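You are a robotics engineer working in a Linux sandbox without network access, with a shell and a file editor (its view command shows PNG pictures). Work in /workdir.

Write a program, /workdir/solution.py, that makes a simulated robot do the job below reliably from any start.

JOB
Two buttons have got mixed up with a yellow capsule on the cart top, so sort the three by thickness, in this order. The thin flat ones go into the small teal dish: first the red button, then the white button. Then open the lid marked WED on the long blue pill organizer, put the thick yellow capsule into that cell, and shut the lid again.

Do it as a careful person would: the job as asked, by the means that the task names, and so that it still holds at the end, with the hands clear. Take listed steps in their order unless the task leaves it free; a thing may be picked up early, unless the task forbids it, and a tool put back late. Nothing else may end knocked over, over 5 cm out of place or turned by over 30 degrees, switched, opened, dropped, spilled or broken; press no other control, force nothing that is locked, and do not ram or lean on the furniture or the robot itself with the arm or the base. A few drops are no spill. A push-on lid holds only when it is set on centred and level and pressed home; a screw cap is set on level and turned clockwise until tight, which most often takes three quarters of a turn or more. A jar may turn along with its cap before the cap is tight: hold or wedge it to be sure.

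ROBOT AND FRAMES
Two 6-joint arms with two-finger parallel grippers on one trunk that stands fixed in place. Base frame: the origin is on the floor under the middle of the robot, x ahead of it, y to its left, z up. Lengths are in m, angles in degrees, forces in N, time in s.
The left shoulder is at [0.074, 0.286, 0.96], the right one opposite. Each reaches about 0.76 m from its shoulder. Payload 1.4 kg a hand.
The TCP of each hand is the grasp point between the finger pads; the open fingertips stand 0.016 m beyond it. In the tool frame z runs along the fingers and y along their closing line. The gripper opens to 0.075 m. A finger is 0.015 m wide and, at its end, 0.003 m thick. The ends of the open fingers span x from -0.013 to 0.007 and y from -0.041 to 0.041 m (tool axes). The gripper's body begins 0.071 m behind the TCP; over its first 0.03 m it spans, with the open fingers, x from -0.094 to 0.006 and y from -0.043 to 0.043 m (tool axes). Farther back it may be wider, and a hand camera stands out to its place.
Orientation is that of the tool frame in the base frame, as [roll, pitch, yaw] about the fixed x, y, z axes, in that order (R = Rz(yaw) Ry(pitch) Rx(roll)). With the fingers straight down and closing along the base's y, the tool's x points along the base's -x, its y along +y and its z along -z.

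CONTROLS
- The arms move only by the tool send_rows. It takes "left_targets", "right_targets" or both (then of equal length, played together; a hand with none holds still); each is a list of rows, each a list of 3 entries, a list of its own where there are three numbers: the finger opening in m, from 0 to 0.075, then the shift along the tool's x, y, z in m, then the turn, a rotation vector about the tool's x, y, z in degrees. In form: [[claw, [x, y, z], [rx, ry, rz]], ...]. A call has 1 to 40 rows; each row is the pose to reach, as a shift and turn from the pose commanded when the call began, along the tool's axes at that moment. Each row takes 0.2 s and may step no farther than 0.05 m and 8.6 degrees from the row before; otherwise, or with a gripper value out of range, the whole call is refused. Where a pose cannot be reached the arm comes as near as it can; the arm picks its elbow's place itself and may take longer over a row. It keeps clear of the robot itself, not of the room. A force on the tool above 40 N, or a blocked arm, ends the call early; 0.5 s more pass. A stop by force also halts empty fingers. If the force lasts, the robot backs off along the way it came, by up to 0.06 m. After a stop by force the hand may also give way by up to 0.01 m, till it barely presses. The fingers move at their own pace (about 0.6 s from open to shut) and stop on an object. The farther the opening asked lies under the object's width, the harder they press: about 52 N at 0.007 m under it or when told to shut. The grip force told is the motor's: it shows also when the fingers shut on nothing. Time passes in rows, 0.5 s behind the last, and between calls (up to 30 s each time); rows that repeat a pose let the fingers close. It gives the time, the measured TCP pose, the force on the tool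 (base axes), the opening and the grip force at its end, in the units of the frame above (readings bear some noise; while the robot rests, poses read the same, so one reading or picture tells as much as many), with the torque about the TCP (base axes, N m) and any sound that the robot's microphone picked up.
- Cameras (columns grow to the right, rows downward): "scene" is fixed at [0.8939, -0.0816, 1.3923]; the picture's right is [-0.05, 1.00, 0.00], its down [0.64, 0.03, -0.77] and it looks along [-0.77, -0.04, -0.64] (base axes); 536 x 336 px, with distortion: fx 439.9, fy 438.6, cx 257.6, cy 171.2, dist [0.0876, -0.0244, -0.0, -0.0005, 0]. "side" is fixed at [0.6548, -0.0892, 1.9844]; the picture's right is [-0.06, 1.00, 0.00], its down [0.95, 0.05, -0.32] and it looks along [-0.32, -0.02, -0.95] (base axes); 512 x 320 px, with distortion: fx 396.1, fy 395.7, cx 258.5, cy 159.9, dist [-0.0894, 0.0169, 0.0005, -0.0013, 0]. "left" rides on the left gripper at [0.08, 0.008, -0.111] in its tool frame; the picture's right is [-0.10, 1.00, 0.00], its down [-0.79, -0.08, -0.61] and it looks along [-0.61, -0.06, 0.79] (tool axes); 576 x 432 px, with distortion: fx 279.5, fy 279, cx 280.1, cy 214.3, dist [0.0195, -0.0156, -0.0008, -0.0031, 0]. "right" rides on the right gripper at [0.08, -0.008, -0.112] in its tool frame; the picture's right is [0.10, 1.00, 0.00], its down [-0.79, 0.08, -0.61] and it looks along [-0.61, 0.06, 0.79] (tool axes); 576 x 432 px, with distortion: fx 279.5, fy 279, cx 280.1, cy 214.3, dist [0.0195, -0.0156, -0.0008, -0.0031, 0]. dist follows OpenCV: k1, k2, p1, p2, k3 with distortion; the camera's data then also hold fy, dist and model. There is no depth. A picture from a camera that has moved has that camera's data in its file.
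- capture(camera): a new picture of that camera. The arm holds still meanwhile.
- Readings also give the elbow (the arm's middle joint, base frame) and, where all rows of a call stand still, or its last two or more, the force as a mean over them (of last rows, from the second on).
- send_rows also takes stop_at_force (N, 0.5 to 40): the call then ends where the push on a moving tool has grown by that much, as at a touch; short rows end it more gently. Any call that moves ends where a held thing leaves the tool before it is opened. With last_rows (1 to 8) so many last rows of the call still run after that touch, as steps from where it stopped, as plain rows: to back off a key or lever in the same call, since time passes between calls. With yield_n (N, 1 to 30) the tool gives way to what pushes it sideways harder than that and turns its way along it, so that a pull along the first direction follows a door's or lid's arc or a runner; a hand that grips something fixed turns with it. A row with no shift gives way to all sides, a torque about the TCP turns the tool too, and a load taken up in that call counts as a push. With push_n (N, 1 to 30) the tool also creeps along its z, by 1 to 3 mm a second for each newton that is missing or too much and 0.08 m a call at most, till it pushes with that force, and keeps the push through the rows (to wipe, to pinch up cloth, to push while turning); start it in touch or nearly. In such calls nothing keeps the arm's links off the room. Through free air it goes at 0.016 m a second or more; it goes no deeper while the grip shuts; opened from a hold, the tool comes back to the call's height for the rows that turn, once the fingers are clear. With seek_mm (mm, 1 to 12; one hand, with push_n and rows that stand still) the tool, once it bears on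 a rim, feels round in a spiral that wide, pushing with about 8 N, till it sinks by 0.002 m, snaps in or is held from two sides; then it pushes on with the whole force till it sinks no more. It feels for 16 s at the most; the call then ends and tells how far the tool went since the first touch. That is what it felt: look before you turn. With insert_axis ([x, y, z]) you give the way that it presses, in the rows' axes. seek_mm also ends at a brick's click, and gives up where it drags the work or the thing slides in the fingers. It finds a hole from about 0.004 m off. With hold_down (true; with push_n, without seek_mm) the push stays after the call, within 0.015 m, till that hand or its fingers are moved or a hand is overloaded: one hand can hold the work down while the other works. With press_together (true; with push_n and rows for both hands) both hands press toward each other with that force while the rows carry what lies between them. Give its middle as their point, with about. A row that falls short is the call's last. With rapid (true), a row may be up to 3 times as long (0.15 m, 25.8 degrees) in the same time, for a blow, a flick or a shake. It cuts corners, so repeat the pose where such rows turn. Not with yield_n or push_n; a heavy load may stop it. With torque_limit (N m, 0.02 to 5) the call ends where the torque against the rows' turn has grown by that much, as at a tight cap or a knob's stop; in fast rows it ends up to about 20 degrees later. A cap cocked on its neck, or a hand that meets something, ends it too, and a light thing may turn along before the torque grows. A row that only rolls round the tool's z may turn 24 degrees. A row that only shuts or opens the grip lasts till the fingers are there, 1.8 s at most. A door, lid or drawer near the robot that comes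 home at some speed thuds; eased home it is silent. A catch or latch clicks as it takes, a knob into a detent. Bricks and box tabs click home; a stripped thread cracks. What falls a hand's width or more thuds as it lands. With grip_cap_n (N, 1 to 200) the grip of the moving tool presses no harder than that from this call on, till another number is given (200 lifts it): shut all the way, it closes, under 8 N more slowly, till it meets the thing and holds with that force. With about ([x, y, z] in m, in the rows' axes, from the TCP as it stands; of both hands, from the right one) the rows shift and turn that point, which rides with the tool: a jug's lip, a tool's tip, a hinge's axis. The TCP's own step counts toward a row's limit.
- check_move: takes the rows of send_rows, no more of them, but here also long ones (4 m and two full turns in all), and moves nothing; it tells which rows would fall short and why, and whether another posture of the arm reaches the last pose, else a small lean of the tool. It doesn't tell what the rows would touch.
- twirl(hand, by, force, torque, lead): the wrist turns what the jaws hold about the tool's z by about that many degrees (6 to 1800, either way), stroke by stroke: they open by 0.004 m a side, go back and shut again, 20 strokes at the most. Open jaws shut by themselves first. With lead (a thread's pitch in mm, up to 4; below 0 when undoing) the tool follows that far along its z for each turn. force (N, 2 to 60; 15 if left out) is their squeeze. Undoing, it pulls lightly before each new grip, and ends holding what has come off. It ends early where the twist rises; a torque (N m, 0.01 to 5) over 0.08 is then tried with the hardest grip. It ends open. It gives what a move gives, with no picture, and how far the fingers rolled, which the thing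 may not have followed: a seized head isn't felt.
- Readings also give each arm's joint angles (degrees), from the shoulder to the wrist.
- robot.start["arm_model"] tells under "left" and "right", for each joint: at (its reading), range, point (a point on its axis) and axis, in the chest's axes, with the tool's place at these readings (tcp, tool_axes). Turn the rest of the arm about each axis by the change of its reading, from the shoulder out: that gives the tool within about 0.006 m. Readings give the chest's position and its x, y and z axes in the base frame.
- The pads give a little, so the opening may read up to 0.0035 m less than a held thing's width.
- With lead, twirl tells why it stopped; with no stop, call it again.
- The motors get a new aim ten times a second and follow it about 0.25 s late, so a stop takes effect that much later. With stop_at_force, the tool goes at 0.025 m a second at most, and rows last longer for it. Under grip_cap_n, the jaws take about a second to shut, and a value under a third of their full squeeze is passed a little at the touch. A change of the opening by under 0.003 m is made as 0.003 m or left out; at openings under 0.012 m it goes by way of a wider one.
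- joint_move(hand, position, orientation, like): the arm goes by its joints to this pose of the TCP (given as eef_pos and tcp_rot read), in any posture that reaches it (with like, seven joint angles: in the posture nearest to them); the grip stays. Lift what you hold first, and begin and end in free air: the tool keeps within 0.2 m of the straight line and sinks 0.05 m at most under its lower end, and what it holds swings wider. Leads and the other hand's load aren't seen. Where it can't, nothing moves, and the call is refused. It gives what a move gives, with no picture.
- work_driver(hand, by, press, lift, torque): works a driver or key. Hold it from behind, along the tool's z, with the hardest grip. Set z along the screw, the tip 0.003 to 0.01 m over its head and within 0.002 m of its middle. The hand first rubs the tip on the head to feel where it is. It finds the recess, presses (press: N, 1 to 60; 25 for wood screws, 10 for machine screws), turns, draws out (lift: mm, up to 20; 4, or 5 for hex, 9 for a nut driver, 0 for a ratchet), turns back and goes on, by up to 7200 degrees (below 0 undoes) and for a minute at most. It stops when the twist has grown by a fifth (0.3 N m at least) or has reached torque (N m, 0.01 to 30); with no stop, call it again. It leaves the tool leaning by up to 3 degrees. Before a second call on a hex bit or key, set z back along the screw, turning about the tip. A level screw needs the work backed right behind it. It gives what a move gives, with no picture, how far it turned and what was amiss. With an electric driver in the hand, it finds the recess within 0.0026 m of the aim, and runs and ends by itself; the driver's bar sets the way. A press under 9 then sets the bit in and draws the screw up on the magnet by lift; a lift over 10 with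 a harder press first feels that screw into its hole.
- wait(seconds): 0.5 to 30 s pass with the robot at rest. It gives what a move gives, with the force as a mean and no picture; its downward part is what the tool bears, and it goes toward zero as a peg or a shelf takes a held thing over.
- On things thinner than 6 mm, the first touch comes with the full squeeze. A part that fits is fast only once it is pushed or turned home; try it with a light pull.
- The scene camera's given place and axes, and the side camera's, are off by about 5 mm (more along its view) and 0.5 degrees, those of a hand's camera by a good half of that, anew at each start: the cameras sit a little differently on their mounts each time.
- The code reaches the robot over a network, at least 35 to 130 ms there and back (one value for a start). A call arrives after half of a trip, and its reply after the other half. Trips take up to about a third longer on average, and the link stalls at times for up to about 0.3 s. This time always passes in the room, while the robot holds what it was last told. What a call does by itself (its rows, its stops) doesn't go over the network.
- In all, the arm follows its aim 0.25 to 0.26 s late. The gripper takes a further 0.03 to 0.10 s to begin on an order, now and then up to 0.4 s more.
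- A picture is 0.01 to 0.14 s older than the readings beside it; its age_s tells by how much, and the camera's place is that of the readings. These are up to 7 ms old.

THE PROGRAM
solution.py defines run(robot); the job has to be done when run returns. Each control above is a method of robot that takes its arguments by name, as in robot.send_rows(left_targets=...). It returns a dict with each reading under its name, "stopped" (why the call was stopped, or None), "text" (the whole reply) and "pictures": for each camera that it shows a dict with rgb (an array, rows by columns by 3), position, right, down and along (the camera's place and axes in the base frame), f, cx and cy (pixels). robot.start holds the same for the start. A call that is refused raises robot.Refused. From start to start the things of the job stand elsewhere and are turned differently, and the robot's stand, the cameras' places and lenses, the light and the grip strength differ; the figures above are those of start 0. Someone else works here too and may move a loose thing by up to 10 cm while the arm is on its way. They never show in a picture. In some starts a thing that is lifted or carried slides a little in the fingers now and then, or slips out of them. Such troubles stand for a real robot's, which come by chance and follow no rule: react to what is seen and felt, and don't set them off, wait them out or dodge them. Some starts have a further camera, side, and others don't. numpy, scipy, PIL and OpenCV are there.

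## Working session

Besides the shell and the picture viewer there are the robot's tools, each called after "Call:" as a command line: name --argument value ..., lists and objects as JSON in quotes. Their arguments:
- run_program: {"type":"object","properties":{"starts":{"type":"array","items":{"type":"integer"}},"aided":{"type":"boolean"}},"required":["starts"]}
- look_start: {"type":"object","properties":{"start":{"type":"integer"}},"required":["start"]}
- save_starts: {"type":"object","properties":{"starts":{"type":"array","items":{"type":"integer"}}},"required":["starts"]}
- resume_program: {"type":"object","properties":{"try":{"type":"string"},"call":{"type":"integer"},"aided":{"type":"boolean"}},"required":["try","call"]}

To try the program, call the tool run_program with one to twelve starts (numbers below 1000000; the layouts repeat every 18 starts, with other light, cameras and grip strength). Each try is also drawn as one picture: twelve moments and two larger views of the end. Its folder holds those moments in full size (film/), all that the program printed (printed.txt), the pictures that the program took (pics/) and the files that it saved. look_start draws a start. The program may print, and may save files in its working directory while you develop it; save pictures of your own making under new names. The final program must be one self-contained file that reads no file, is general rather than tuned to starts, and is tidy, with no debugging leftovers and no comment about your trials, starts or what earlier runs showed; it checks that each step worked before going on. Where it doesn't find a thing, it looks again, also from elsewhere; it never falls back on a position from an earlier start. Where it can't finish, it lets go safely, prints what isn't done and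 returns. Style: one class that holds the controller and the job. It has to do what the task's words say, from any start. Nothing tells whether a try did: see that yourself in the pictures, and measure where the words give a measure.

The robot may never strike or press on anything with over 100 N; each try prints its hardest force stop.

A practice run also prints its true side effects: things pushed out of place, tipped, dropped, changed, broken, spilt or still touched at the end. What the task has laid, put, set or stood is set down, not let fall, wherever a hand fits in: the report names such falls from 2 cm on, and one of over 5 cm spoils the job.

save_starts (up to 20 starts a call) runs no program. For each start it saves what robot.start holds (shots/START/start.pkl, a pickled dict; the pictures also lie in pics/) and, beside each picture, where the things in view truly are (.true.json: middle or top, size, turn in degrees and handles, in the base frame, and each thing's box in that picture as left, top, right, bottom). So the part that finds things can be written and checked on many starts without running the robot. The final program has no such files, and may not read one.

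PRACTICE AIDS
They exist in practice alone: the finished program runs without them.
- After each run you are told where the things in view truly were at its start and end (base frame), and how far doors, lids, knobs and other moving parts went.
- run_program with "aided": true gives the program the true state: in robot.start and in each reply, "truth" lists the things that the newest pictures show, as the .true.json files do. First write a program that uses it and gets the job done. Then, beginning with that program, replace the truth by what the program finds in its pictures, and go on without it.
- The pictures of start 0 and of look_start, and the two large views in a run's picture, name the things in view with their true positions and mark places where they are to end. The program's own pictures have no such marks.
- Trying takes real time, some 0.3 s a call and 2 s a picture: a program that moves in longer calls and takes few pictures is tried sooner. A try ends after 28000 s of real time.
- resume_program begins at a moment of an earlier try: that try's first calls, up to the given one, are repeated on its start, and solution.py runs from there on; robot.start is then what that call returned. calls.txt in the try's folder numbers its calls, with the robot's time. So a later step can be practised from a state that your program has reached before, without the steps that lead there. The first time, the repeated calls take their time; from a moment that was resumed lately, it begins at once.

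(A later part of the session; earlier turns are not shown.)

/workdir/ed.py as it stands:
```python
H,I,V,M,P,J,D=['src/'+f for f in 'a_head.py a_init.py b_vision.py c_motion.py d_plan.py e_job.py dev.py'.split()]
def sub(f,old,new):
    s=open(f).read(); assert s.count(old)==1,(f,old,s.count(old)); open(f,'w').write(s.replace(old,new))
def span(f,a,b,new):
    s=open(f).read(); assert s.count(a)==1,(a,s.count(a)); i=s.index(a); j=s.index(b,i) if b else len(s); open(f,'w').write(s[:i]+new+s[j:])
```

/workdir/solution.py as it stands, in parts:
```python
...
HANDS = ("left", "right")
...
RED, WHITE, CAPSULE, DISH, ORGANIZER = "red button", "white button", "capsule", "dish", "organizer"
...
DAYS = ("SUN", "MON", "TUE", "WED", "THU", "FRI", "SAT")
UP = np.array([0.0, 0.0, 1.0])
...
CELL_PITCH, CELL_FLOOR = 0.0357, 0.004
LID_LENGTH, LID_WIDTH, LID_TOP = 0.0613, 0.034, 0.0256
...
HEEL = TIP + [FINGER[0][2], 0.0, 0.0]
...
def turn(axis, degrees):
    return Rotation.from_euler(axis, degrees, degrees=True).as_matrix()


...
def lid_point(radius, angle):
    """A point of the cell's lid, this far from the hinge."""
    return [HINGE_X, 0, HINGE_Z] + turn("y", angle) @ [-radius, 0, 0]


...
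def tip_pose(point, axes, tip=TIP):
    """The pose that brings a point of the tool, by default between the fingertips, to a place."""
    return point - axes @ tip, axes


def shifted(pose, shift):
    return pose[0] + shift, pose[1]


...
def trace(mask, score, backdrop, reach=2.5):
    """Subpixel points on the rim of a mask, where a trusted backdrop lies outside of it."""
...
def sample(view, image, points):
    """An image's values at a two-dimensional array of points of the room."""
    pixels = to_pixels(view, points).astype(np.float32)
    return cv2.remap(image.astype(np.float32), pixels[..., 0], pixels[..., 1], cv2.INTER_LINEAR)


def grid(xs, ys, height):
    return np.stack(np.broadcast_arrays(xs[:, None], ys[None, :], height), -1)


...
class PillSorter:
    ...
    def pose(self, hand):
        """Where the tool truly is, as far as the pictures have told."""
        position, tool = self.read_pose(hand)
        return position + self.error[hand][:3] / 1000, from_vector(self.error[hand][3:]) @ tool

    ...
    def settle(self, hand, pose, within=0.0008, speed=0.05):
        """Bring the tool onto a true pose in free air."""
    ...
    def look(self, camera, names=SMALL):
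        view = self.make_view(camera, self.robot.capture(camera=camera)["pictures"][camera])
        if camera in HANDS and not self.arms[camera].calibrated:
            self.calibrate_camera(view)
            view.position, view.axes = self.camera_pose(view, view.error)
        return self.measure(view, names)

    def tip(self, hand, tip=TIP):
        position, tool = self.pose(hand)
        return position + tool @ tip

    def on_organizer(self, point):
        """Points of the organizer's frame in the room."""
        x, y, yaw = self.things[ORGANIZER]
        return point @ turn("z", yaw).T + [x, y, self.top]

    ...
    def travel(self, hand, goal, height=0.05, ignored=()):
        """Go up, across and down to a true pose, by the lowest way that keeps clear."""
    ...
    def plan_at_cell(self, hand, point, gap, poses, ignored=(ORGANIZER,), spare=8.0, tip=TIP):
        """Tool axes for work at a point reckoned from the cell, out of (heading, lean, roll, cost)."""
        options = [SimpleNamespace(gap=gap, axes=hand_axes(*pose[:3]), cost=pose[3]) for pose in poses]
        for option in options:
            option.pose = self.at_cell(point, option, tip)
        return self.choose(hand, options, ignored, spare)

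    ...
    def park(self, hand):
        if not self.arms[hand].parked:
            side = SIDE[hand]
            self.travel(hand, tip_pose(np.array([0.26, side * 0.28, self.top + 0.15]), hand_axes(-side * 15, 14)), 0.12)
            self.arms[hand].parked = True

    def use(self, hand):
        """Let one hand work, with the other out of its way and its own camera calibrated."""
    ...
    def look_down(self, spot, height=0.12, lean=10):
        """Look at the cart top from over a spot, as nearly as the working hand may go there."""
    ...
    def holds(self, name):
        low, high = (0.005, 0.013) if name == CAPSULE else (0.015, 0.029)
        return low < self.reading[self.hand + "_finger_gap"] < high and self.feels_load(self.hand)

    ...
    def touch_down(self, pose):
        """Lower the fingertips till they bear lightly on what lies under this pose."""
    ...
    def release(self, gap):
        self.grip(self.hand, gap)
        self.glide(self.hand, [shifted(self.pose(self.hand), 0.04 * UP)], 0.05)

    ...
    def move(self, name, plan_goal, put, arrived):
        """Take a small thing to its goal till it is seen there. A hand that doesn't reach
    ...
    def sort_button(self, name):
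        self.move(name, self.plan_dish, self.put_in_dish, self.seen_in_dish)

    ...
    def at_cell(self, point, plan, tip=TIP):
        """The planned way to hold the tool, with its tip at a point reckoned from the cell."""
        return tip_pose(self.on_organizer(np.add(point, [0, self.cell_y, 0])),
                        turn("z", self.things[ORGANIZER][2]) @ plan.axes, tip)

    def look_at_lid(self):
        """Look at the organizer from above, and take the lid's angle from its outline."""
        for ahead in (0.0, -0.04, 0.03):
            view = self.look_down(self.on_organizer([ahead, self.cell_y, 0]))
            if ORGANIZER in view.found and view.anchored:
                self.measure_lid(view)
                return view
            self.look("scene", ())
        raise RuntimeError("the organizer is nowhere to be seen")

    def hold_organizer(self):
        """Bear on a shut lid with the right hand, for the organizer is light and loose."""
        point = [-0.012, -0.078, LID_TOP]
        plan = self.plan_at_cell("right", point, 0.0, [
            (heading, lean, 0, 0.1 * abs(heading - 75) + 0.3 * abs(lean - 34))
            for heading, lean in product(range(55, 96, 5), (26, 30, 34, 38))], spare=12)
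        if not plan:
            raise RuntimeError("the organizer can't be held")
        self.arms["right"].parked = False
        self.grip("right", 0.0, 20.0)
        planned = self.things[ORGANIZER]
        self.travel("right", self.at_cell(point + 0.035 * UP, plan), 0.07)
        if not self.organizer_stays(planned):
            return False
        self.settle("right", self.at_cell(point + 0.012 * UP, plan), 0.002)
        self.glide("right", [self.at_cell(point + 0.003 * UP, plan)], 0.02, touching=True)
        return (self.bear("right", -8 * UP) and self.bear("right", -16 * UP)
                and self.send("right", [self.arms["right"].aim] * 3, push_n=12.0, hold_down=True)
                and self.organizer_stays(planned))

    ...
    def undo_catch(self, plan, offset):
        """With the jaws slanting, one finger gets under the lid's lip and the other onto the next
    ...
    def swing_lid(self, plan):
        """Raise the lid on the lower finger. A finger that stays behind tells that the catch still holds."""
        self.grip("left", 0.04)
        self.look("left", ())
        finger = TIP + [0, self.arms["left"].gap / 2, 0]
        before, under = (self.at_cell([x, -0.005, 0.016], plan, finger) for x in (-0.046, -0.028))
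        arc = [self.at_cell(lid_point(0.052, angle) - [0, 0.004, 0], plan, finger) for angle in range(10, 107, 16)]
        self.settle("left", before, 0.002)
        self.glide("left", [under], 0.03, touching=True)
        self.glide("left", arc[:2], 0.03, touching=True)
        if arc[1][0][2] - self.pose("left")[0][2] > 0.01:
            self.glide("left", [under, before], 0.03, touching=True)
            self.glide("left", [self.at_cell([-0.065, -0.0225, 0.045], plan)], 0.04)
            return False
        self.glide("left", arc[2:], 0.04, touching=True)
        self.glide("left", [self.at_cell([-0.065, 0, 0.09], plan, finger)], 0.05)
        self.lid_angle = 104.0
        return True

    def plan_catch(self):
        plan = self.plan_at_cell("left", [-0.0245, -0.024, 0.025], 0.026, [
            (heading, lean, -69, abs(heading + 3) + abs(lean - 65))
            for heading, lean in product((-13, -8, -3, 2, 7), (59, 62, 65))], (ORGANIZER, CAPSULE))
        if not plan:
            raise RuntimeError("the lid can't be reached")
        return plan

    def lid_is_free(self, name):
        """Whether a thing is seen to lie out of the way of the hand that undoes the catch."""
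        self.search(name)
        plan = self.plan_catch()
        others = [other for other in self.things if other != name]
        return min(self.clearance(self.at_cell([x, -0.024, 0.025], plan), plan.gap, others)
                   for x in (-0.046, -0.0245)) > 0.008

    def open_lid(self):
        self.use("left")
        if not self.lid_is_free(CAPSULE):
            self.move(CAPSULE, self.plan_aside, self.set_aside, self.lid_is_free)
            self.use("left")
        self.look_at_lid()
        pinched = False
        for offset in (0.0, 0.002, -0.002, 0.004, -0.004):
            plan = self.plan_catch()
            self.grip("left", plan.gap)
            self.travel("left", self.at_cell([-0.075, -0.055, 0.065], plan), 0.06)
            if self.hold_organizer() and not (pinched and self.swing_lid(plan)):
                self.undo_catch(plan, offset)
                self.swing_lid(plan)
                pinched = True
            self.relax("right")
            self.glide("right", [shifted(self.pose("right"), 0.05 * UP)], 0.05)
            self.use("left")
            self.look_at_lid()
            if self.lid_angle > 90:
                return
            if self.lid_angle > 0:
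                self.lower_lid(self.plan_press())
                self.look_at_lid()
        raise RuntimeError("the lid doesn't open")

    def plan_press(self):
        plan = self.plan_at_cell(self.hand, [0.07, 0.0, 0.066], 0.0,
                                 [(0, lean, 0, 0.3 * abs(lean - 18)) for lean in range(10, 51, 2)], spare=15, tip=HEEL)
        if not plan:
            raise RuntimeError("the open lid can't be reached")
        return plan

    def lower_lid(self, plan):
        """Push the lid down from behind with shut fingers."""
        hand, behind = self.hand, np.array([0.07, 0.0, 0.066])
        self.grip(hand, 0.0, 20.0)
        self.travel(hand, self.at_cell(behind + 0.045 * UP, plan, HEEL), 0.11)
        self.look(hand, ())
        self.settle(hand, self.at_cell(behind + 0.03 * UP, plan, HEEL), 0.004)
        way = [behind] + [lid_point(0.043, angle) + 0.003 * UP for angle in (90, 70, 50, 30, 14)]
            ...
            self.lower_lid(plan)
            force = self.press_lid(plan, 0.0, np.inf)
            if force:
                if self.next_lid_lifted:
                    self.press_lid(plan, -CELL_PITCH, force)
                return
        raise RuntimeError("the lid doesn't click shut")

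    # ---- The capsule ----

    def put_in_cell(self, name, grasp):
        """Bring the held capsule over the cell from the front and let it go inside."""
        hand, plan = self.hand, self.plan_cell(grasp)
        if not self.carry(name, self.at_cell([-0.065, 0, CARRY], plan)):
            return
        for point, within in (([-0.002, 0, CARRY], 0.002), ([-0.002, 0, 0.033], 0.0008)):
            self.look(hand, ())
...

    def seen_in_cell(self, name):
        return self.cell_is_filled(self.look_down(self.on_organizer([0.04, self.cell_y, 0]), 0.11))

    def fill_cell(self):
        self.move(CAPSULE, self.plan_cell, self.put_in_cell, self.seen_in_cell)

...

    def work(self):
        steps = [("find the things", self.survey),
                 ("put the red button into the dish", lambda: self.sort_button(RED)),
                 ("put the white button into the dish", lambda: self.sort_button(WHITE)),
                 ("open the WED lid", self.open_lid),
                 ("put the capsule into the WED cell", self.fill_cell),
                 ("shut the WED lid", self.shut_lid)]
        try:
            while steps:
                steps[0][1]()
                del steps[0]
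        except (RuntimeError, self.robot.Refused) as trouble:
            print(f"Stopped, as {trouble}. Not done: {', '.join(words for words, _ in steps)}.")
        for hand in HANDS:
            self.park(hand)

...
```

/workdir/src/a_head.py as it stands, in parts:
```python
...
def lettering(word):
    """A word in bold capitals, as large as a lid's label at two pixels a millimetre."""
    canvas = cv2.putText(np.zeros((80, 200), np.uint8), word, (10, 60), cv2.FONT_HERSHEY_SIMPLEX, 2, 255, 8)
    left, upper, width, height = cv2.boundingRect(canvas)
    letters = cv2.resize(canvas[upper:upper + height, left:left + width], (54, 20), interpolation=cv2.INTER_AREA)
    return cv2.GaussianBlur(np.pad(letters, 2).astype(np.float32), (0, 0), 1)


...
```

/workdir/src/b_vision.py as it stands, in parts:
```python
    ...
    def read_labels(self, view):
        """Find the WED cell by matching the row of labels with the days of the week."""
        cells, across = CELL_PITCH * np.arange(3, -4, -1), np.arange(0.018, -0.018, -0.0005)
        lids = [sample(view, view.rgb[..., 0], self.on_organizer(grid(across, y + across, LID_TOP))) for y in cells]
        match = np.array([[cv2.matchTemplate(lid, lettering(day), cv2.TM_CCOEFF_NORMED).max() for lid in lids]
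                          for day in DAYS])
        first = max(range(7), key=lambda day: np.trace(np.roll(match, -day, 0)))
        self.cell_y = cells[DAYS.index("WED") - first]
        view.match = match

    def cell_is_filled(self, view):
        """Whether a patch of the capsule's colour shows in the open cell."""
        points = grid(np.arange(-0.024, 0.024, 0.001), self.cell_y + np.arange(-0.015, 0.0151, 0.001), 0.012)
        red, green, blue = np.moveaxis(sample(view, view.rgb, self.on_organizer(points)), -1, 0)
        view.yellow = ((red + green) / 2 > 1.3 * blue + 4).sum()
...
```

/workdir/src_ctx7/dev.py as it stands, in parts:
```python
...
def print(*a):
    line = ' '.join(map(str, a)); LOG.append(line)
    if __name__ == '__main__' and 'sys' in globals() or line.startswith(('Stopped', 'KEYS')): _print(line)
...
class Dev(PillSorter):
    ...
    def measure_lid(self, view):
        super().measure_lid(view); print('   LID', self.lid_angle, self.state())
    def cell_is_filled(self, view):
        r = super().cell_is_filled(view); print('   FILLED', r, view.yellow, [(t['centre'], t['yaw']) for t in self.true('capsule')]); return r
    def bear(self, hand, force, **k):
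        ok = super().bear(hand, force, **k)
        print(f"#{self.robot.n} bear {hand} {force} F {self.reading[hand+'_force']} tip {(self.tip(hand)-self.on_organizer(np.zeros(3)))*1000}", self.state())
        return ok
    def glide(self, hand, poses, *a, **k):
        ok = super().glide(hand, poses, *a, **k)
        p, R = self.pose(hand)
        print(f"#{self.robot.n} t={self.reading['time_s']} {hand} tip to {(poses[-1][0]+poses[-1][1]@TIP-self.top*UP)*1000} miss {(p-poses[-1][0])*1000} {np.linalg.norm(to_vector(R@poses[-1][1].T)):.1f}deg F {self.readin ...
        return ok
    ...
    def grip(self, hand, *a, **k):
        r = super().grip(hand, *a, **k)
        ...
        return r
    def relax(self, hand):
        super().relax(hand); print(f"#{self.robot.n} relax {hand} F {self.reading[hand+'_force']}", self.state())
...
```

```bash
cd /workdir; cat > /tmp/e.py <<'EOF'
from ed import *
span(V,'        """Find the WED cell by','    def cell_is_filled','''        """Find the WED cell by matching the row of labels with the days of the week.
        Tells whether they could be read."""
        cells, across = CELL_PITCH * np.arange(3, -4, -1), np.arange(0.018, -0.018, -0.0005)
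        lids = [sample(view, view.rgb[..., 0], self.on_organizer(grid(across, y + across, LID_TOP))) for y in cells]
        match = np.array([[cv2.matchTemplate(lid, lettering(day), cv2.TM_CCOEFF_NORMED).max() for lid in lids]
                          for day in DAYS])
        weeks = sorted((np.trace(np.roll(match, -first, 0)), first) for first in range(7))
        if weeks[-1][0] < weeks[-2][0] + 0.5:
            return False
        self.cell_y = cells[DAYS.index("WED") - weeks[-1][1]]
        return True

''')
span(J,'    def look_at_lid','    def hold_organizer','''    def look_at_lid(self):
        """Look at the organizer from above, for the WED lid's place and angle."""
        for ahead in (0.0, -0.04, 0.03):
            view = self.look_down(self.on_organizer([ahead, self.cell_y, 0]))
            if ORGANIZER in view.found and view.anchored and self.read_labels(view):
                return self.measure_lid(view)
            self.look("scene", ())
        raise RuntimeError("the WED lid is nowhere to be seen")

''')
sub(J,'for x in (-0.046, -0.028))','for x in (-0.049, -0.031))')
sub(J,'lid_point(0.052, angle)','lid_point(0.0545, angle)')
sub(J,'self.at_cell([-0.065, -0.0225, 0.045], plan)','self.at_cell([-0.065, -0.02, 0.045], plan)')
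span(J,'    def open_lid','    # ---- The capsule','''    def open_lid(self):
        self.use("left")
        self.look_at_lid()
        if not self.lid_is_free(CAPSULE):
            self.move(CAPSULE, self.plan_aside, self.set_aside, self.lid_is_free)
            self.use("left")
        pinched = False
        for offset in (0.0, -0.003, 0.003, -0.005, 0.005):
            plan = self.plan_catch()
            self.grip("left", plan.gap)
            self.travel("left", self.at_cell([-0.095, -0.078, 0.11], plan), 0.06)
            self.look("left")
            self.glide("left", [self.at_cell([-0.075, -0.055, 0.065], plan)])
            if self.hold_organizer() and not (pinched and self.swing_lid(plan)):
                self.undo_catch(plan, offset)
                self.swing_lid(plan)
                pinched = True
            self.relax("right")
            self.glide("right", [shifted(self.pose("right"), 0.05 * UP)], 0.05)
            self.use("left")
            self.look_at_lid()
            if self.lid_angle > 90:
                return
            if self.lid_angle > 0:
                self.lower_lid()
                self.look_at_lid()
        raise RuntimeError("the lid doesn't open")

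    def plan_push(self, point):
        plan = self.plan_at_cell(self.hand, point, 0.0,
                                 [(0, lean, 0, 0.3 * abs(lean - 18)) for lean in range(10, 51, 2)], spare=15, tip=HEEL)
        if not plan:
            raise RuntimeError("the lid can't be reached")
        return plan

    def lower_lid(self):
        """Push the lid down from behind with shut fingers."""
        hand, behind = self.hand, np.array([0.07, 0.0, 0.066])
        plan = self.plan_push(behind + 0.045 * UP)
        self.grip(hand, 0.0, 20.0)
        self.travel(hand, self.at_cell(behind + 0.045 * UP, plan, HEEL), 0.11)
        self.settle(hand, self.at_cell(behind + 0.03 * UP, plan, HEEL), 0.004)
        way = [behind] + [lid_point(0.043, angle) + 0.003 * UP for angle in (90, 70, 50, 30, 14)]
        self.glide(hand, [self.at_cell(point, plan, HEEL) for point in way], 0.04, touching=True)
        self.lid_angle = 0.0

    def press_lid(self, y, most):
        """Press a lid home, over the organizer's base so as not to tip it, till its catch clicks.
        Gives the force that this took."""
        hand, way = self.hand, turn("z", self.things[ORGANIZER][2]) @ [0.12, 0, -1]
        plan = self.plan_push([-0.018, y, 0.048])
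        self.grip(hand, 0.0, 20.0)
        self.settle(hand, self.at_cell([-0.018, y, 0.048], plan, HEEL), 0.0015)
        self.glide(hand, [self.at_cell([-0.018, y, 0.028], plan, HEEL)], 0.02, touching=True)
        for force in (5, 9, 13, 17, 21, 26, 31, 36):
            self.bear(hand, force * way, briefly=force > 20)
            if self.clicked or force > most:
                break
        self.bear(hand, 3 * way)
        self.glide(hand, [shifted(self.pose(hand), 0.05 * UP)], 0.04)
        return force

    def shut_lid(self):
        """Shut the WED lid, and press on the next one too if the jaws may have lifted it."""
        self.clicked = False
        for _ in range(6):
            self.look_at_lid()
            if self.lid_angle > 0:
                self.lower_lid()
                continue
            force = self.press_lid(0.0, np.inf)
            if self.clicked:
                if self.next_lid_lifted:
                    self.clicked = False
                    self.press_lid(-CELL_PITCH, force)
                return
        raise RuntimeError("the lid doesn't click shut")

''')
span(J,'    def seen_in_cell','    def fill_cell','''    def seen_in_cell(self, name):
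        return any(self.cell_is_filled(self.look_down(self.on_organizer([ahead, self.cell_y, 0])))
                   for ahead in (0.0, 0.04, -0.03))

''')
span(J,'    def work(self)',None,'''    def let_go(self):
        """Set down what the working hand still holds, and take both hands away."""
        hand = self.hand
        if hand and (self.holds(RED) or self.holds(CAPSULE)):
            self.touch_down(tip_pose(np.r_[self.tip(hand)[:2], self.top], self.pose(hand)[1]))
            self.release(self.reading[hand + "_finger_gap"] + 0.01)
        for hand in HANDS:
            self.park(hand)

    def work(self):
        steps = [("find the things", self.survey),
                 ("put the red button into the dish", lambda: self.sort_button(RED)),
                 ("put the white button into the dish", lambda: self.sort_button(WHITE)),
                 ("open the WED lid", self.open_lid),
                 ("put the capsule into the WED cell", self.fill_cell),
                 ("shut the WED lid", self.shut_lid)]
        try:
            while steps:
                steps[0][1]()
                del steps[0]
        except (RuntimeError, self.robot.Refused) as trouble:
            print(f"Stopped, as {trouble}. Not done: {', '.join(words for words, _ in steps)}.")
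        with suppress(self.robot.Refused):
            self.let_go()
''')
EOF
PYTHONPATH=. python /tmp/e.py; ./build.sh src/dev.py exp/all.py; python -c "import ast;ast.parse(open('solution.py').read())"
```

```text
(no output)
```

Call:
run_program --starts '[14,19,27,30,33,28]' --aided true

```text
start 14: the program ran to its end; ended at 461 s after 196 calls; force stops 0; side effects: none; picture: runs/035_start14/film.png
truly, at the start (base frame, m): coat button middle [0.37, -0.097, 0.802], turned -134.0 degrees; pill dish middle [0.47, -0.213, 0.81], turned 0.0 degrees; coat button middle [0.382, -0.186, 0.802], turned 93.0 degrees; morning pill organizer wednesday lid middle [0.465, -0.023, 0.826], turned to -0.0 degrees (shut 0.0, open 110.0); fish oil capsule middle [0.38, -0.044, 0.805], turned -148.0 degrees; morning pill organizer wednesday cell top [0.47, -0.023, 0.804], turned -90.0 degrees; morning pill organizer saturday lid middle [0.465, -0.13, 0.826], turned to -0.0 degrees (shut 0.0, open 110.0); microwave timer middle [0.383, 0.32, 0.93], turned to 0.0 degrees (shut 0.0, open 200.0); morning pill organizer sunday lid middle [0.465, 0.084, 0.826], turned to -0.0 degrees (shut 0.0, open 110.0); morning pill organizer monday lid middle [0.465, 0.048, 0.826], turned to -0.0 degrees (shut 0.0, open 110.0); morning pill organizer friday lid middle [0.465, -0.095, 0.826], turned to -0.0 degrees (shut 0.0, open 110.0); morning pill organizer tuesday lid middle [0.465, 0.013, 0.826], turned to -0.0 degrees (shut 0.0, open 110.0); morning pill organizer thursday lid middle [0.465, -0.059, 0.826], turned to -0.0 degrees (shut 0.0, open 110.0); morning pill organizer middle [0.47, -0.023, 0.812], turned -90.0 degrees; cart leaf bracket middle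 [0.339, 0.334, 0.733], turned to 0.0 degrees (shut 0.0, open 90.0)
truly, at the end (base frame, m): coat button middle [0.451, -0.215, 0.807], turned -134.0 degrees; pill dish middle [0.47, -0.213, 0.81], turned 0.0 degrees; coat button middle [0.492, -0.212, 0.807], turned 96.0 degrees; morning pill organizer wednesday lid middle [0.47, -0.023, 0.826], turned to -0.0 degrees (shut 0.0, open 110.0); morning pill organizer wednesday cell top [0.475, -0.023, 0.804], turned -92.0 degrees; cart leaf bracket middle [0.339, 0.334, 0.733], turned to 0.0 degrees (shut 0.0, open 90.0); morning pill organizer saturday lid middle [0.466, -0.13, 0.826], turned to -0.0 degrees (shut 0.0, open 110.0); morning pill organizer friday lid middle [0.467, -0.095, 0.826], turned to -0.0 degrees (shut 0.0, open 110.0); morning pill organizer sunday lid middle [0.473, 0.084, 0.826], turned to -0.0 degrees (shut 0.0, open 110.0); morning pill organizer thursday lid middle [0.469, -0.059, 0.826], turned to -0.0 degrees (shut 0.0, open 110.0); morning pill organizer monday lid middle [0.472, 0.048, 0.826], turned to -0.0 degrees (shut 0.0, open 110.0); microwave door middle [0.403, 0.576, 0.972], turned to 0.0 degrees (shut 0.0, open 100.0); utensil carousel turntable middle [0.5, 0.468, 1.148], turned to 0.0 degrees (shut 0.0, open 360.0); morning pill organizer tuesday lid middle [0.471, 0.012, 0.826], turned to -0.0 degrees (shut 0.0, open 110.0); morning pill organizer middle [0.475, -0.023, 0.812], turned -92.0 degrees; microwave middle [0.591, 0.52, 0.967], turned -90.0 degrees
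truly, parts that move: morning pill organizer wednesday lid turns from 0 (shut) to 110 (open) degrees: -0 at the start, -0 to 110 on the way, -0 at the end; morning pill organizer saturday lid turns from 0 (shut) to 110 (open) degrees: -0 at the start, -0 to -0 on the way, -0 at the end; microwave timer turns from 0 (shut) to 200 (open) degrees: 0 at the start, 0 to 0 on the way, 0 at the end; morning pill organizer sunday lid turns from 0 (shut) to 110 (open) degrees: -0 at the start, -0 to -0 on the way, -0 at the end; morning pill organizer monday lid turns from 0 (shut) to 110 (open) degrees: -0 at the start, -0 to -0 on the way, -0 at the end; morning pill organizer friday lid turns from 0 (shut) to 110 (open) degrees: -0 at the start, -0 to -0 on the way, -0 at the end; morning pill organizer tuesday lid turns from 0 (shut) to 110 (open) degrees: -0 at the start, -0 to -0 on the way, -0 at the end; morning pill organizer thursday lid turns from 0 (shut) to 110 (open) degrees: -0 at the start, -0 to -0 on the way, -0 at the end
KEYS calls 196 cpu 50

start 19: the program ran to its end; ended at 380 s after 158 calls; force stops 0; side effects: none; picture: runs/035_start19/film.png
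truly, at the start (base frame, m): coat button middle [0.393, 0.035, 0.802], turned 26.0 degrees; pill dish middle [0.548, -0.111, 0.81], turned 45.0 degrees; coat button middle [0.356, -0.113, 0.802], turned -94.0 degrees; morning pill organizer wednesday lid middle [0.465, 0.106, 0.826], turned to -0.0 degrees (shut 0.0, open 110.0); fish oil capsule middle [0.385, 0.109, 0.805], turned -159.0 degrees; morning pill organizer wednesday cell top [0.47, 0.106, 0.804], turned -90.0 degrees; microwave power dial middle [0.383, 0.37, 1.04], turned to 180.0 degrees (shut 0.0, open 180.0); morning pill organizer tuesday lid middle [0.465, 0.142, 0.826], turned to -0.0 degrees (shut 0.0, open 110.0); morning pill organizer monday lid middle [0.465, 0.177, 0.826], turned to -0.0 degrees (shut 0.0, open 110.0); microwave timer middle [0.383, 0.37, 0.93], turned to 0.0 degrees (shut 0.0, open 200.0); morning pill organizer sunday lid middle [0.465, 0.213, 0.826], turned to -0.0 degrees (shut 0.0, open 110.0); morning pill organizer thursday lid middle [0.465, 0.07, 0.826], turned to -0.0 degrees (shut 0.0, open 110.0); morning pill organizer middle [0.47, 0.106, 0.812], turned -90.0 degrees; morning pill organizer friday lid middle [0.465, 0.034, 0.826], turned to -0.0 degrees (shut 0.0, open 110.0); morning pill organizer saturday lid middle [0.465, -0.001, 0.826], turned to -0.0 degrees (shut 0.0, open 110.0); cart leaf bracket middle [0.339, 0.384, 0.733], turned to 0.0 degrees (shut 0.0, open 90.0)
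truly, at the end (base frame, m): coat button middle [0.573, -0.111, 0.807], turned 26.0 degrees; pill dish middle [0.549, -0.111, 0.81], turned 45.0 degrees; coat button middle [0.537, -0.11, 0.807], turned -99.0 degrees; morning pill organizer wednesday lid middle [0.47, 0.106, 0.826], turned to -0.0 degrees (shut 0.0, open 110.0); morning pill organizer wednesday cell top [0.475, 0.106, 0.804], turned -92.0 degrees; microwave timer middle [0.383, 0.37, 0.93], turned to 0.0 degrees (shut 0.0, open 200.0); microwave power dial middle [0.383, 0.37, 1.04], turned to 180.0 degrees (shut 0.0, open 180.0); morning pill organizer sunday lid middle [0.474, 0.213, 0.826], turned to -0.0 degrees (shut 0.0, open 110.0); cart leaf bracket middle [0.339, 0.384, 0.733], turned to 0.0 degrees (shut 0.0, open 90.0); morning pill organizer monday lid middle [0.472, 0.178, 0.826], turned to -0.0 degrees (shut 0.0, open 110.0); morning pill organizer tuesday lid middle [0.471, 0.142, 0.826], turned to -0.0 degrees (shut 0.0, open 110.0); morning pill organizer middle [0.475, 0.106, 0.812], turned -92.0 degrees; morning pill organizer thursday lid middle [0.469, 0.07, 0.826], turned to -0.0 degrees (shut 0.0, open 110.0); morning pill organizer friday lid middle [0.468, 0.035, 0.826], turned to -0.0 degrees (shut 0.0, open 110.0); morning pill organizer saturday lid middle [0.467, -0.001, 0.826], turned to -0.0 degrees (shut 0.0, open 110.0); microwave door middle [0.403, 0.626, 0.972], turned to 0.0 degrees (shut 0.0, open 100.0)
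truly, parts that move: morning pill organizer wednesday lid turns from 0 (shut) to 110 (open) degrees: -0 at the start, -0 to 110 on the way, -0 at the end; microwave power dial turns from 0 (shut) to 180 (open) degrees: 180 at the start, 180 to 180 on the way, 180 at the end; morning pill organizer tuesday lid turns from 0 (shut) to 110 (open) degrees: -0 at the start, -0 to -0 on the way, -0 at the end; morning pill organizer monday lid turns from 0 (shut) to 110 (open) degrees: -0 at the start, -0 to -0 on the way, -0 at the end; microwave timer turns from 0 (shut) to 200 (open) degrees: 0 at the start, 0 to 0 on the way, 0 at the end; morning pill organizer sunday lid turns from 0 (shut) to 110 (open) degrees: -0 at the start, -0 to -0 on the way, -0 at the end; morning pill organizer thursday lid turns from 0 (shut) to 110 (open) degrees: -0 at the start, -0 to 0.1 on the way, -0 at the end; morning pill organizer friday lid turns from 0 (shut) to 110 (open) degrees: -0 at the start, -0 to -0 on the way, -0 at the end
KEYS calls 158 cpu 41

start 27: the program ran to its end; ended at 432 s after 182 calls; force stops 0; side effects: none; picture: runs/035_start27/film.png
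truly, at the start (base frame, m): coat button middle [0.369, 0.093, 0.802], turned -37.0 degrees; pill dish middle [0.458, -0.117, 0.81], turned 81.0 degrees; coat button middle [0.364, -0.086, 0.802], turned -10.0 degrees; morning pill organizer wednesday lid middle [0.421, 0.12, 0.826], turned to -0.0 degrees (shut 0.0, open 110.0); fish oil capsule middle [0.359, 0.178, 0.805], turned -10.0 degrees; morning pill organizer wednesday cell top [0.426, 0.12, 0.804], turned -90.0 degrees; morning pill organizer monday lid middle [0.421, 0.191, 0.826], turned to -0.0 degrees (shut 0.0, open 110.0); morning pill organizer sunday lid middle [0.421, 0.227, 0.826], turned to -0.0 degrees (shut 0.0, open 110.0); morning pill organizer tuesday lid middle [0.421, 0.156, 0.826], turned to -0.0 degrees (shut 0.0, open 110.0); microwave power dial middle [0.383, 0.42, 1.04], turned to 180.0 degrees (shut 0.0, open 180.0); morning pill organizer saturday lid middle [0.421, 0.013, 0.826], turned to -0.0 degrees (shut 0.0, open 110.0); morning pill organizer thursday lid middle [0.421, 0.084, 0.826], turned to -0.0 degrees (shut 0.0, open 110.0); morning pill organizer middle [0.426, 0.12, 0.812], turned -90.0 degrees; microwave timer middle [0.383, 0.42, 0.93], turned to 0.0 degrees (shut 0.0, open 200.0); morning pill organizer friday lid middle [0.421, 0.048, 0.826], turned to -0.0 degrees (shut 0.0, open 110.0); cart leaf bracket middle [0.339, 0.434, 0.733], turned to 0.0 degrees (shut 0.0, open 90.0)
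truly, at the end (base frame, m): coat button middle [0.482, -0.117, 0.807], turned -46.0 degrees; pill dish middle [0.458, -0.118, 0.81], turned 80.0 degrees; coat button middle [0.443, -0.117, 0.807], turned -10.0 degrees; morning pill organizer wednesday lid middle [0.428, 0.12, 0.826], turned to -0.0 degrees (shut 0.0, open 110.0); morning pill organizer wednesday cell top [0.433, 0.12, 0.804], turned -92.0 degrees; microwave timer middle [0.383, 0.42, 0.93], turned to 0.0 degrees (shut 0.0, open 200.0); microwave power dial middle [0.383, 0.42, 1.04], turned to 180.0 degrees (shut 0.0, open 180.0); morning pill organizer sunday lid middle [0.432, 0.227, 0.826], turned to -0.0 degrees (shut 0.0, open 110.0); morning pill organizer monday lid middle [0.431, 0.191, 0.826], turned to -0.0 degrees (shut 0.0, open 110.0); morning pill organizer tuesday lid middle [0.429, 0.156, 0.826], turned to -0.0 degrees (shut 0.0, open 110.0); morning pill organizer middle [0.433, 0.12, 0.812], turned -92.0 degrees; morning pill organizer thursday lid middle [0.426, 0.084, 0.826], turned to -0.0 degrees (shut 0.0, open 110.0); cart leaf bracket middle [0.339, 0.434, 0.733], turned to 0.0 degrees (shut 0.0, open 90.0); morning pill organizer friday lid middle [0.425, 0.049, 0.826], turned to -0.0 degrees (shut 0.0, open 110.0); morning pill organizer saturday lid middle [0.424, 0.013, 0.826], turned to -0.0 degrees (shut 0.0, open 110.0); utensil carousel turntable middle [0.5, 0.568, 1.148], turned to 0.0 degrees (shut 0.0, open 360.0)
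truly, parts that move: morning pill organizer wednesday lid turns from 0 (shut) to 110 (open) degrees: -0 at the start, -0 to 105.1 on the way, -0 at the end; morning pill organizer monday lid turns from 0 (shut) to 110 (open) degrees: -0 at the start, -0 to -0 on the way, -0 at the end; morning pill organizer sunday lid turns from 0 (shut) to 110 (open) degrees: -0 at the start, -0 to -0 on the way, -0 at the end; morning pill organizer tuesday lid turns from 0 (shut) to 110 (open) degrees: -0 at the start, -0 to -0 on the way, -0 at the end; microwave power dial turns from 0 (shut) to 180 (open) degrees: 180 at the start, 180 to 180 on the way, 180 at the end; morning pill organizer saturday lid turns from 0 (shut) to 110 (open) degrees: -0 at the start, -0 to -0 on the way, -0 at the end; morning pill organizer thursday lid turns from 0 (shut) to 110 (open) degrees: -0 at the start, -0 to -0 on the way, -0 at the end; microwave timer turns from 0 (shut) to 200 (open) degrees: 0 at the start, 0 to 0 on the way, 0 at the end
KEYS calls 182 cpu 42

start 30: the program ran to its end; ended at 450 s after 183 calls; force stops 0; side effects: none; picture: runs/035_start30/film.png
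truly, at the start (base frame, m): coat button middle [0.422, 0.063, 0.802], turned 50.0 degrees; pill dish middle [0.53, -0.143, 0.81], turned -47.0 degrees; coat button middle [0.406, -0.043, 0.802], turned 170.0 degrees; morning pill organizer wednesday lid middle [0.473, 0.07, 0.826], turned to -0.0 degrees (shut 0.0, open 110.0); fish oil capsule middle [0.409, 0.145, 0.805], turned -62.0 degrees; morning pill organizer wednesday cell top [0.478, 0.07, 0.804], turned -90.0 degrees; morning pill organizer monday lid middle [0.473, 0.141, 0.826], turned to -0.0 degrees (shut 0.0, open 110.0); morning pill organizer sunday lid middle [0.473, 0.177, 0.826], turned to -0.0 degrees (shut 0.0, open 110.0); morning pill organizer tuesday lid middle [0.473, 0.106, 0.826], turned to -0.0 degrees (shut 0.0, open 110.0); microwave timer middle [0.433, 0.37, 0.93], turned to 0.0 degrees (shut 0.0, open 200.0); morning pill organizer thursday lid middle [0.473, 0.034, 0.826], turned to -0.0 degrees (shut 0.0, open 110.0); morning pill organizer middle [0.478, 0.07, 0.812], turned -90.0 degrees; morning pill organizer saturday lid middle [0.473, -0.037, 0.826], turned to -0.0 degrees (shut 0.0, open 110.0); morning pill organizer friday lid middle [0.473, -0.002, 0.826], turned to -0.0 degrees (shut 0.0, open 110.0); cart leaf bracket middle [0.389, 0.384, 0.733], turned to 0.0 degrees (shut 0.0, open 90.0)
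truly, at the end (base frame, m): coat button middle [0.548, -0.144, 0.807], turned 48.0 degrees; pill dish middle [0.531, -0.143, 0.81], turned -48.0 degrees; coat button middle [0.516, -0.145, 0.807], turned 169.0 degrees; morning pill organizer wednesday lid middle [0.48, 0.071, 0.826], turned to -0.0 degrees (shut 0.0, open 110.0); fish oil capsule middle [0.483, 0.071, 0.809], turned 0.0 degrees; morning pill organizer wednesday cell top [0.485, 0.07, 0.804], turned -92.0 degrees; morning pill organizer sunday lid middle [0.483, 0.178, 0.826], turned to -0.0 degrees (shut 0.0, open 110.0); cart leaf bracket middle [0.389, 0.384, 0.733], turned to 0.0 degrees (shut 0.0, open 90.0); morning pill organizer monday lid middle [0.482, 0.142, 0.826], turned to -0.0 degrees (shut 0.0, open 110.0); morning pill organizer tuesday lid middle [0.481, 0.106, 0.826], turned to -0.0 degrees (shut 0.0, open 110.0); morning pill organizer middle [0.485, 0.071, 0.812], turned -92.0 degrees; morning pill organizer saturday lid middle [0.476, -0.036, 0.826], turned to -0.0 degrees (shut 0.0, open 110.0); morning pill organizer thursday lid middle [0.478, 0.035, 0.826], turned to -0.0 degrees (shut 0.0, open 110.0); morning pill organizer friday lid middle [0.477, -0.001, 0.826], turned to -0.0 degrees (shut 0.0, open 110.0); cart drop leaf middle [0.365, 0.35, 0.539], turned to -0.0 degrees (shut 0.0, open 90.0); microwave middle [0.641, 0.57, 0.967], turned -90.0 degrees
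truly, parts that move: morning pill organizer wednesday lid turns from 0 (shut) to 110 (open) degrees: -0 at the start, -0 to 108.8 on the way, -0 at the end; morning pill organizer monday lid turns from 0 (shut) to 110 (open) degrees: -0 at the start, -0 to -0 on the way, -0 at the end; morning pill organizer sunday lid turns from 0 (shut) to 110 (open) degrees: -0 at the start, -0 to -0 on the way, -0 at the end; morning pill organizer tuesday lid turns from 0 (shut) to 110 (open) degrees: -0 at the start, -0 to -0 on the way, -0 at the end; microwave timer turns from 0 (shut) to 200 (open) degrees: 0 at the start, 0 to 0 on the way, 0 at the end; morning pill organizer thursday lid turns from 0 (shut) to 110 (open) degrees: -0 at the start, -0 to -0 on the way, -0 at the end; morning pill organizer saturday lid turns from 0 (shut) to 110 (open) degrees: -0 at the start, -0 to -0 on the way, -0 at the end; morning pill organizer friday lid turns from 0 (shut) to 110 (open) degrees: -0 at the start, -0 to -0 on the way, -0 at the end
KEYS calls 183 cpu 46

start 33: the program ran to its end; ended at 464 s after 190 calls; force stops 0; side effects: none; picture: runs/035_start33/film.png
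truly, at the start (base frame, m): coat button middle [0.416, 0.039, 0.802], turned -47.0 degrees; pill dish middle [0.503, -0.131, 0.81], turned -8.0 degrees; coat button middle [0.413, -0.108, 0.802], turned -169.0 degrees; morning pill organizer wednesday lid middle [0.515, 0.103, 0.826], turned to -0.0 degrees (shut 0.0, open 110.0); fish oil capsule middle [0.456, 0.081, 0.805], turned -164.0 degrees; morning pill organizer wednesday cell top [0.52, 0.103, 0.804], turned -90.0 degrees; microwave power dial middle [0.433, 0.37, 1.04], turned to 180.0 degrees (shut 0.0, open 180.0); microwave timer middle [0.433, 0.37, 0.93], turned to 0.0 degrees (shut 0.0, open 200.0); morning pill organizer monday lid middle [0.515, 0.174, 0.826], turned to -0.0 degrees (shut 0.0, open 110.0); morning pill organizer tuesday lid middle [0.515, 0.139, 0.826], turned to -0.0 degrees (shut 0.0, open 110.0); morning pill organizer sunday lid middle [0.515, 0.21, 0.826], turned to -0.0 degrees (shut 0.0, open 110.0); morning pill organizer thursday lid middle [0.515, 0.067, 0.826], turned to -0.0 degrees (shut 0.0, open 110.0); morning pill organizer saturday lid middle [0.515, -0.004, 0.826], turned to -0.0 degrees (shut 0.0, open 110.0); morning pill organizer middle [0.52, 0.103, 0.812], turned -90.0 degrees; morning pill organizer friday lid middle [0.515, 0.031, 0.826], turned to -0.0 degrees (shut 0.0, open 110.0); cart leaf bracket middle [0.389, 0.384, 0.733], turned to 0.0 degrees (shut 0.0, open 90.0)
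truly, at the end (base frame, m): coat button middle [0.49, -0.132, 0.807], turned -47.0 degrees; pill dish middle [0.503, -0.131, 0.81], turned -8.0 degrees; coat button middle [0.521, -0.131, 0.807], turned -169.0 degrees; morning pill organizer wednesday lid middle [0.523, 0.102, 0.826], turned to -0.0 degrees (shut 0.0, open 110.0); fish oil capsule middle [0.523, 0.103, 0.809], turned 179.0 degrees; morning pill organizer wednesday cell top [0.528, 0.102, 0.804], turned -93.0 degrees; microwave timer middle [0.433, 0.37, 0.93], turned to 0.0 degrees (shut 0.0, open 200.0); microwave power dial middle [0.433, 0.37, 1.04], turned to 180.0 degrees (shut 0.0, open 180.0); cart leaf bracket middle [0.389, 0.384, 0.733], turned to 0.0 degrees (shut 0.0, open 90.0); morning pill organizer sunday lid middle [0.528, 0.209, 0.826], turned to -0.0 degrees (shut 0.0, open 110.0); morning pill organizer monday lid middle [0.526, 0.174, 0.826], turned to -0.0 degrees (shut 0.0, open 110.0); morning pill organizer tuesday lid middle [0.524, 0.138, 0.826], turned to -0.0 degrees (shut 0.0, open 110.0); morning pill organizer middle [0.528, 0.102, 0.812], turned -93.0 degrees; morning pill organizer thursday lid middle [0.521, 0.067, 0.826], turned to -0.0 degrees (shut 0.0, open 110.0); morning pill organizer friday lid middle [0.519, 0.031, 0.826], turned to -0.0 degrees (shut 0.0, open 110.0); morning pill organizer saturday lid middle [0.517, -0.005, 0.826], turned to -0.0 degrees (shut 0.0, open 110.0)
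truly, parts that move: morning pill organizer wednesday lid turns from 0 (shut) to 110 (open) degrees: -0 at the start, -0 to 108.2 on the way, -0 at the end; microwave power dial turns from 0 (shut) to 180 (open) degrees: 180 at the start, 180 to 180 on the way, 180 at the end; microwave timer turns from 0 (shut) to 200 (open) degrees: 0 at the start, 0 to 0 on the way, 0 at the end; morning pill organizer monday lid turns from 0 (shut) to 110 (open) degrees: -0 at the start, -0 to -0 on the way, -0 at the end; morning pill organizer tuesday lid turns from 0 (shut) to 110 (open) degrees: -0 at the start, -0 to -0 on the way, -0 at the end; morning pill organizer sunday lid turns from 0 (shut) to 110 (open) degrees: -0 at the start, -0 to -0 on the way, -0 at the end; morning pill organizer thursday lid turns from 0 (shut) to 110 (open) degrees: -0 at the start, -0 to -0 on the way, -0 at the end; morning pill organizer saturday lid turns from 0 (shut) to 110 (open) degrees: -0 at the start, -0 to -0 on the way, -0 at the end
KEYS calls 190 cpu 46

start 28: the program ran to its end; ended at 445 s after 189 calls; force stops 0; side effects: none; picture: runs/035_start28/film.png
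truly, at the start (base frame, m): coat button middle [0.492, 0.002, 0.802], turned 95.0 degrees; pill dish middle [0.447, -0.148, 0.81], turned 38.0 degrees; coat button middle [0.367, -0.038, 0.802], turned -37.0 degrees; morning pill organizer wednesday lid middle [0.435, 0.07, 0.826], turned to -0.0 degrees (shut 0.0, open 110.0); fish oil capsule middle [0.384, 0.165, 0.805], turned 162.0 degrees; morning pill organizer wednesday cell top [0.44, 0.07, 0.804], turned -90.0 degrees; morning pill organizer sunday lid middle [0.435, 0.177, 0.826], turned to -0.0 degrees (shut 0.0, open 110.0); morning pill organizer monday lid middle [0.435, 0.141, 0.826], turned to -0.0 degrees (shut 0.0, open 110.0); microwave timer middle [0.383, 0.37, 0.93], turned to 0.0 degrees (shut 0.0, open 200.0); morning pill organizer tuesday lid middle [0.435, 0.106, 0.826], turned to -0.0 degrees (shut 0.0, open 110.0); morning pill organizer saturday lid middle [0.435, -0.037, 0.826], turned to -0.0 degrees (shut 0.0, open 110.0); morning pill organizer friday lid middle [0.435, -0.002, 0.826], turned to -0.0 degrees (shut 0.0, open 110.0); morning pill organizer thursday lid middle [0.435, 0.034, 0.826], turned to -0.0 degrees (shut 0.0, open 110.0); morning pill organizer middle [0.44, 0.07, 0.812], turned -90.0 degrees; cart leaf bracket middle [0.339, 0.384, 0.733], turned to 0.0 degrees (shut 0.0, open 90.0)
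truly, at the end (base frame, m): coat button middle [0.461, -0.149, 0.807], turned 96.0 degrees; pill dish middle [0.447, -0.148, 0.81], turned 37.0 degrees; coat button middle [0.427, -0.149, 0.807], turned -37.0 degrees; morning pill organizer wednesday lid middle [0.441, 0.07, 0.826], turned to -0.0 degrees (shut 0.0, open 110.0); fish oil capsule middle [0.436, 0.071, 0.809], turned -174.0 degrees; morning pill organizer wednesday cell top [0.446, 0.07, 0.804], turned -91.0 degrees; morning pill organizer sunday lid middle [0.443, 0.177, 0.826], turned to -0.0 degrees (shut 0.0, open 110.0); cart leaf bracket middle [0.339, 0.384, 0.733], turned to 0.0 degrees (shut 0.0, open 90.0); morning pill organizer monday lid middle [0.442, 0.142, 0.826], turned to -0.0 degrees (shut 0.0, open 110.0); morning pill organizer tuesday lid middle [0.441, 0.106, 0.826], turned to -0.0 degrees (shut 0.0, open 110.0); morning pill organizer saturday lid middle [0.438, -0.037, 0.826], turned to -0.0 degrees (shut 0.0, open 110.0); morning pill organizer middle [0.446, 0.07, 0.812], turned -91.0 degrees; morning pill organizer thursday lid middle [0.44, 0.035, 0.826], turned to -0.0 degrees (shut 0.0, open 110.0); morning pill organizer friday lid middle [0.439, -0.001, 0.826], turned to -0.0 degrees (shut 0.0, open 110.0); microwave middle [0.591, 0.57, 0.967], turned -90.0 degrees; cart drop leaf middle [0.315, 0.35, 0.539], turned to -0.0 degrees (shut 0.0, open 90.0)
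truly, parts that move: morning pill organizer wednesday lid turns from 0 (shut) to 110 (open) degrees: -0 at the start, -0 to 107.7 on the way, -0 at the end; morning pill organizer sunday lid turns from 0 (shut) to 110 (open) degrees: -0 at the start, -0 to -0 on the way, -0 at the end; morning pill organizer monday lid turns from 0 (shut) to 110 (open) degrees: -0 at the start, -0 to -0 on the way, -0 at the end; microwave timer turns from 0 (shut) to 200 (open) degrees: 0 at the start, 0 to 0 on the way, 0 at the end; morning pill organizer tuesday lid turns from 0 (shut) to 110 (open) degrees: -0 at the start, -0 to -0 on the way, -0 at the end; morning pill organizer saturday lid turns from 0 (shut) to 110 (open) degrees: -0 at the start, -0 to -0 on the way, -0 at the end; morning pill organizer friday lid turns from 0 (shut) to 110 (open) degrees: -0 at the start, -0 to -0 on the way, -0 at the end; morning pill organizer thursday lid turns from 0 (shut) to 110 (open) degrees: -0 at the start, -0 to 0.2 on the way, -0 at the end
KEYS calls 189 cpu 45
```

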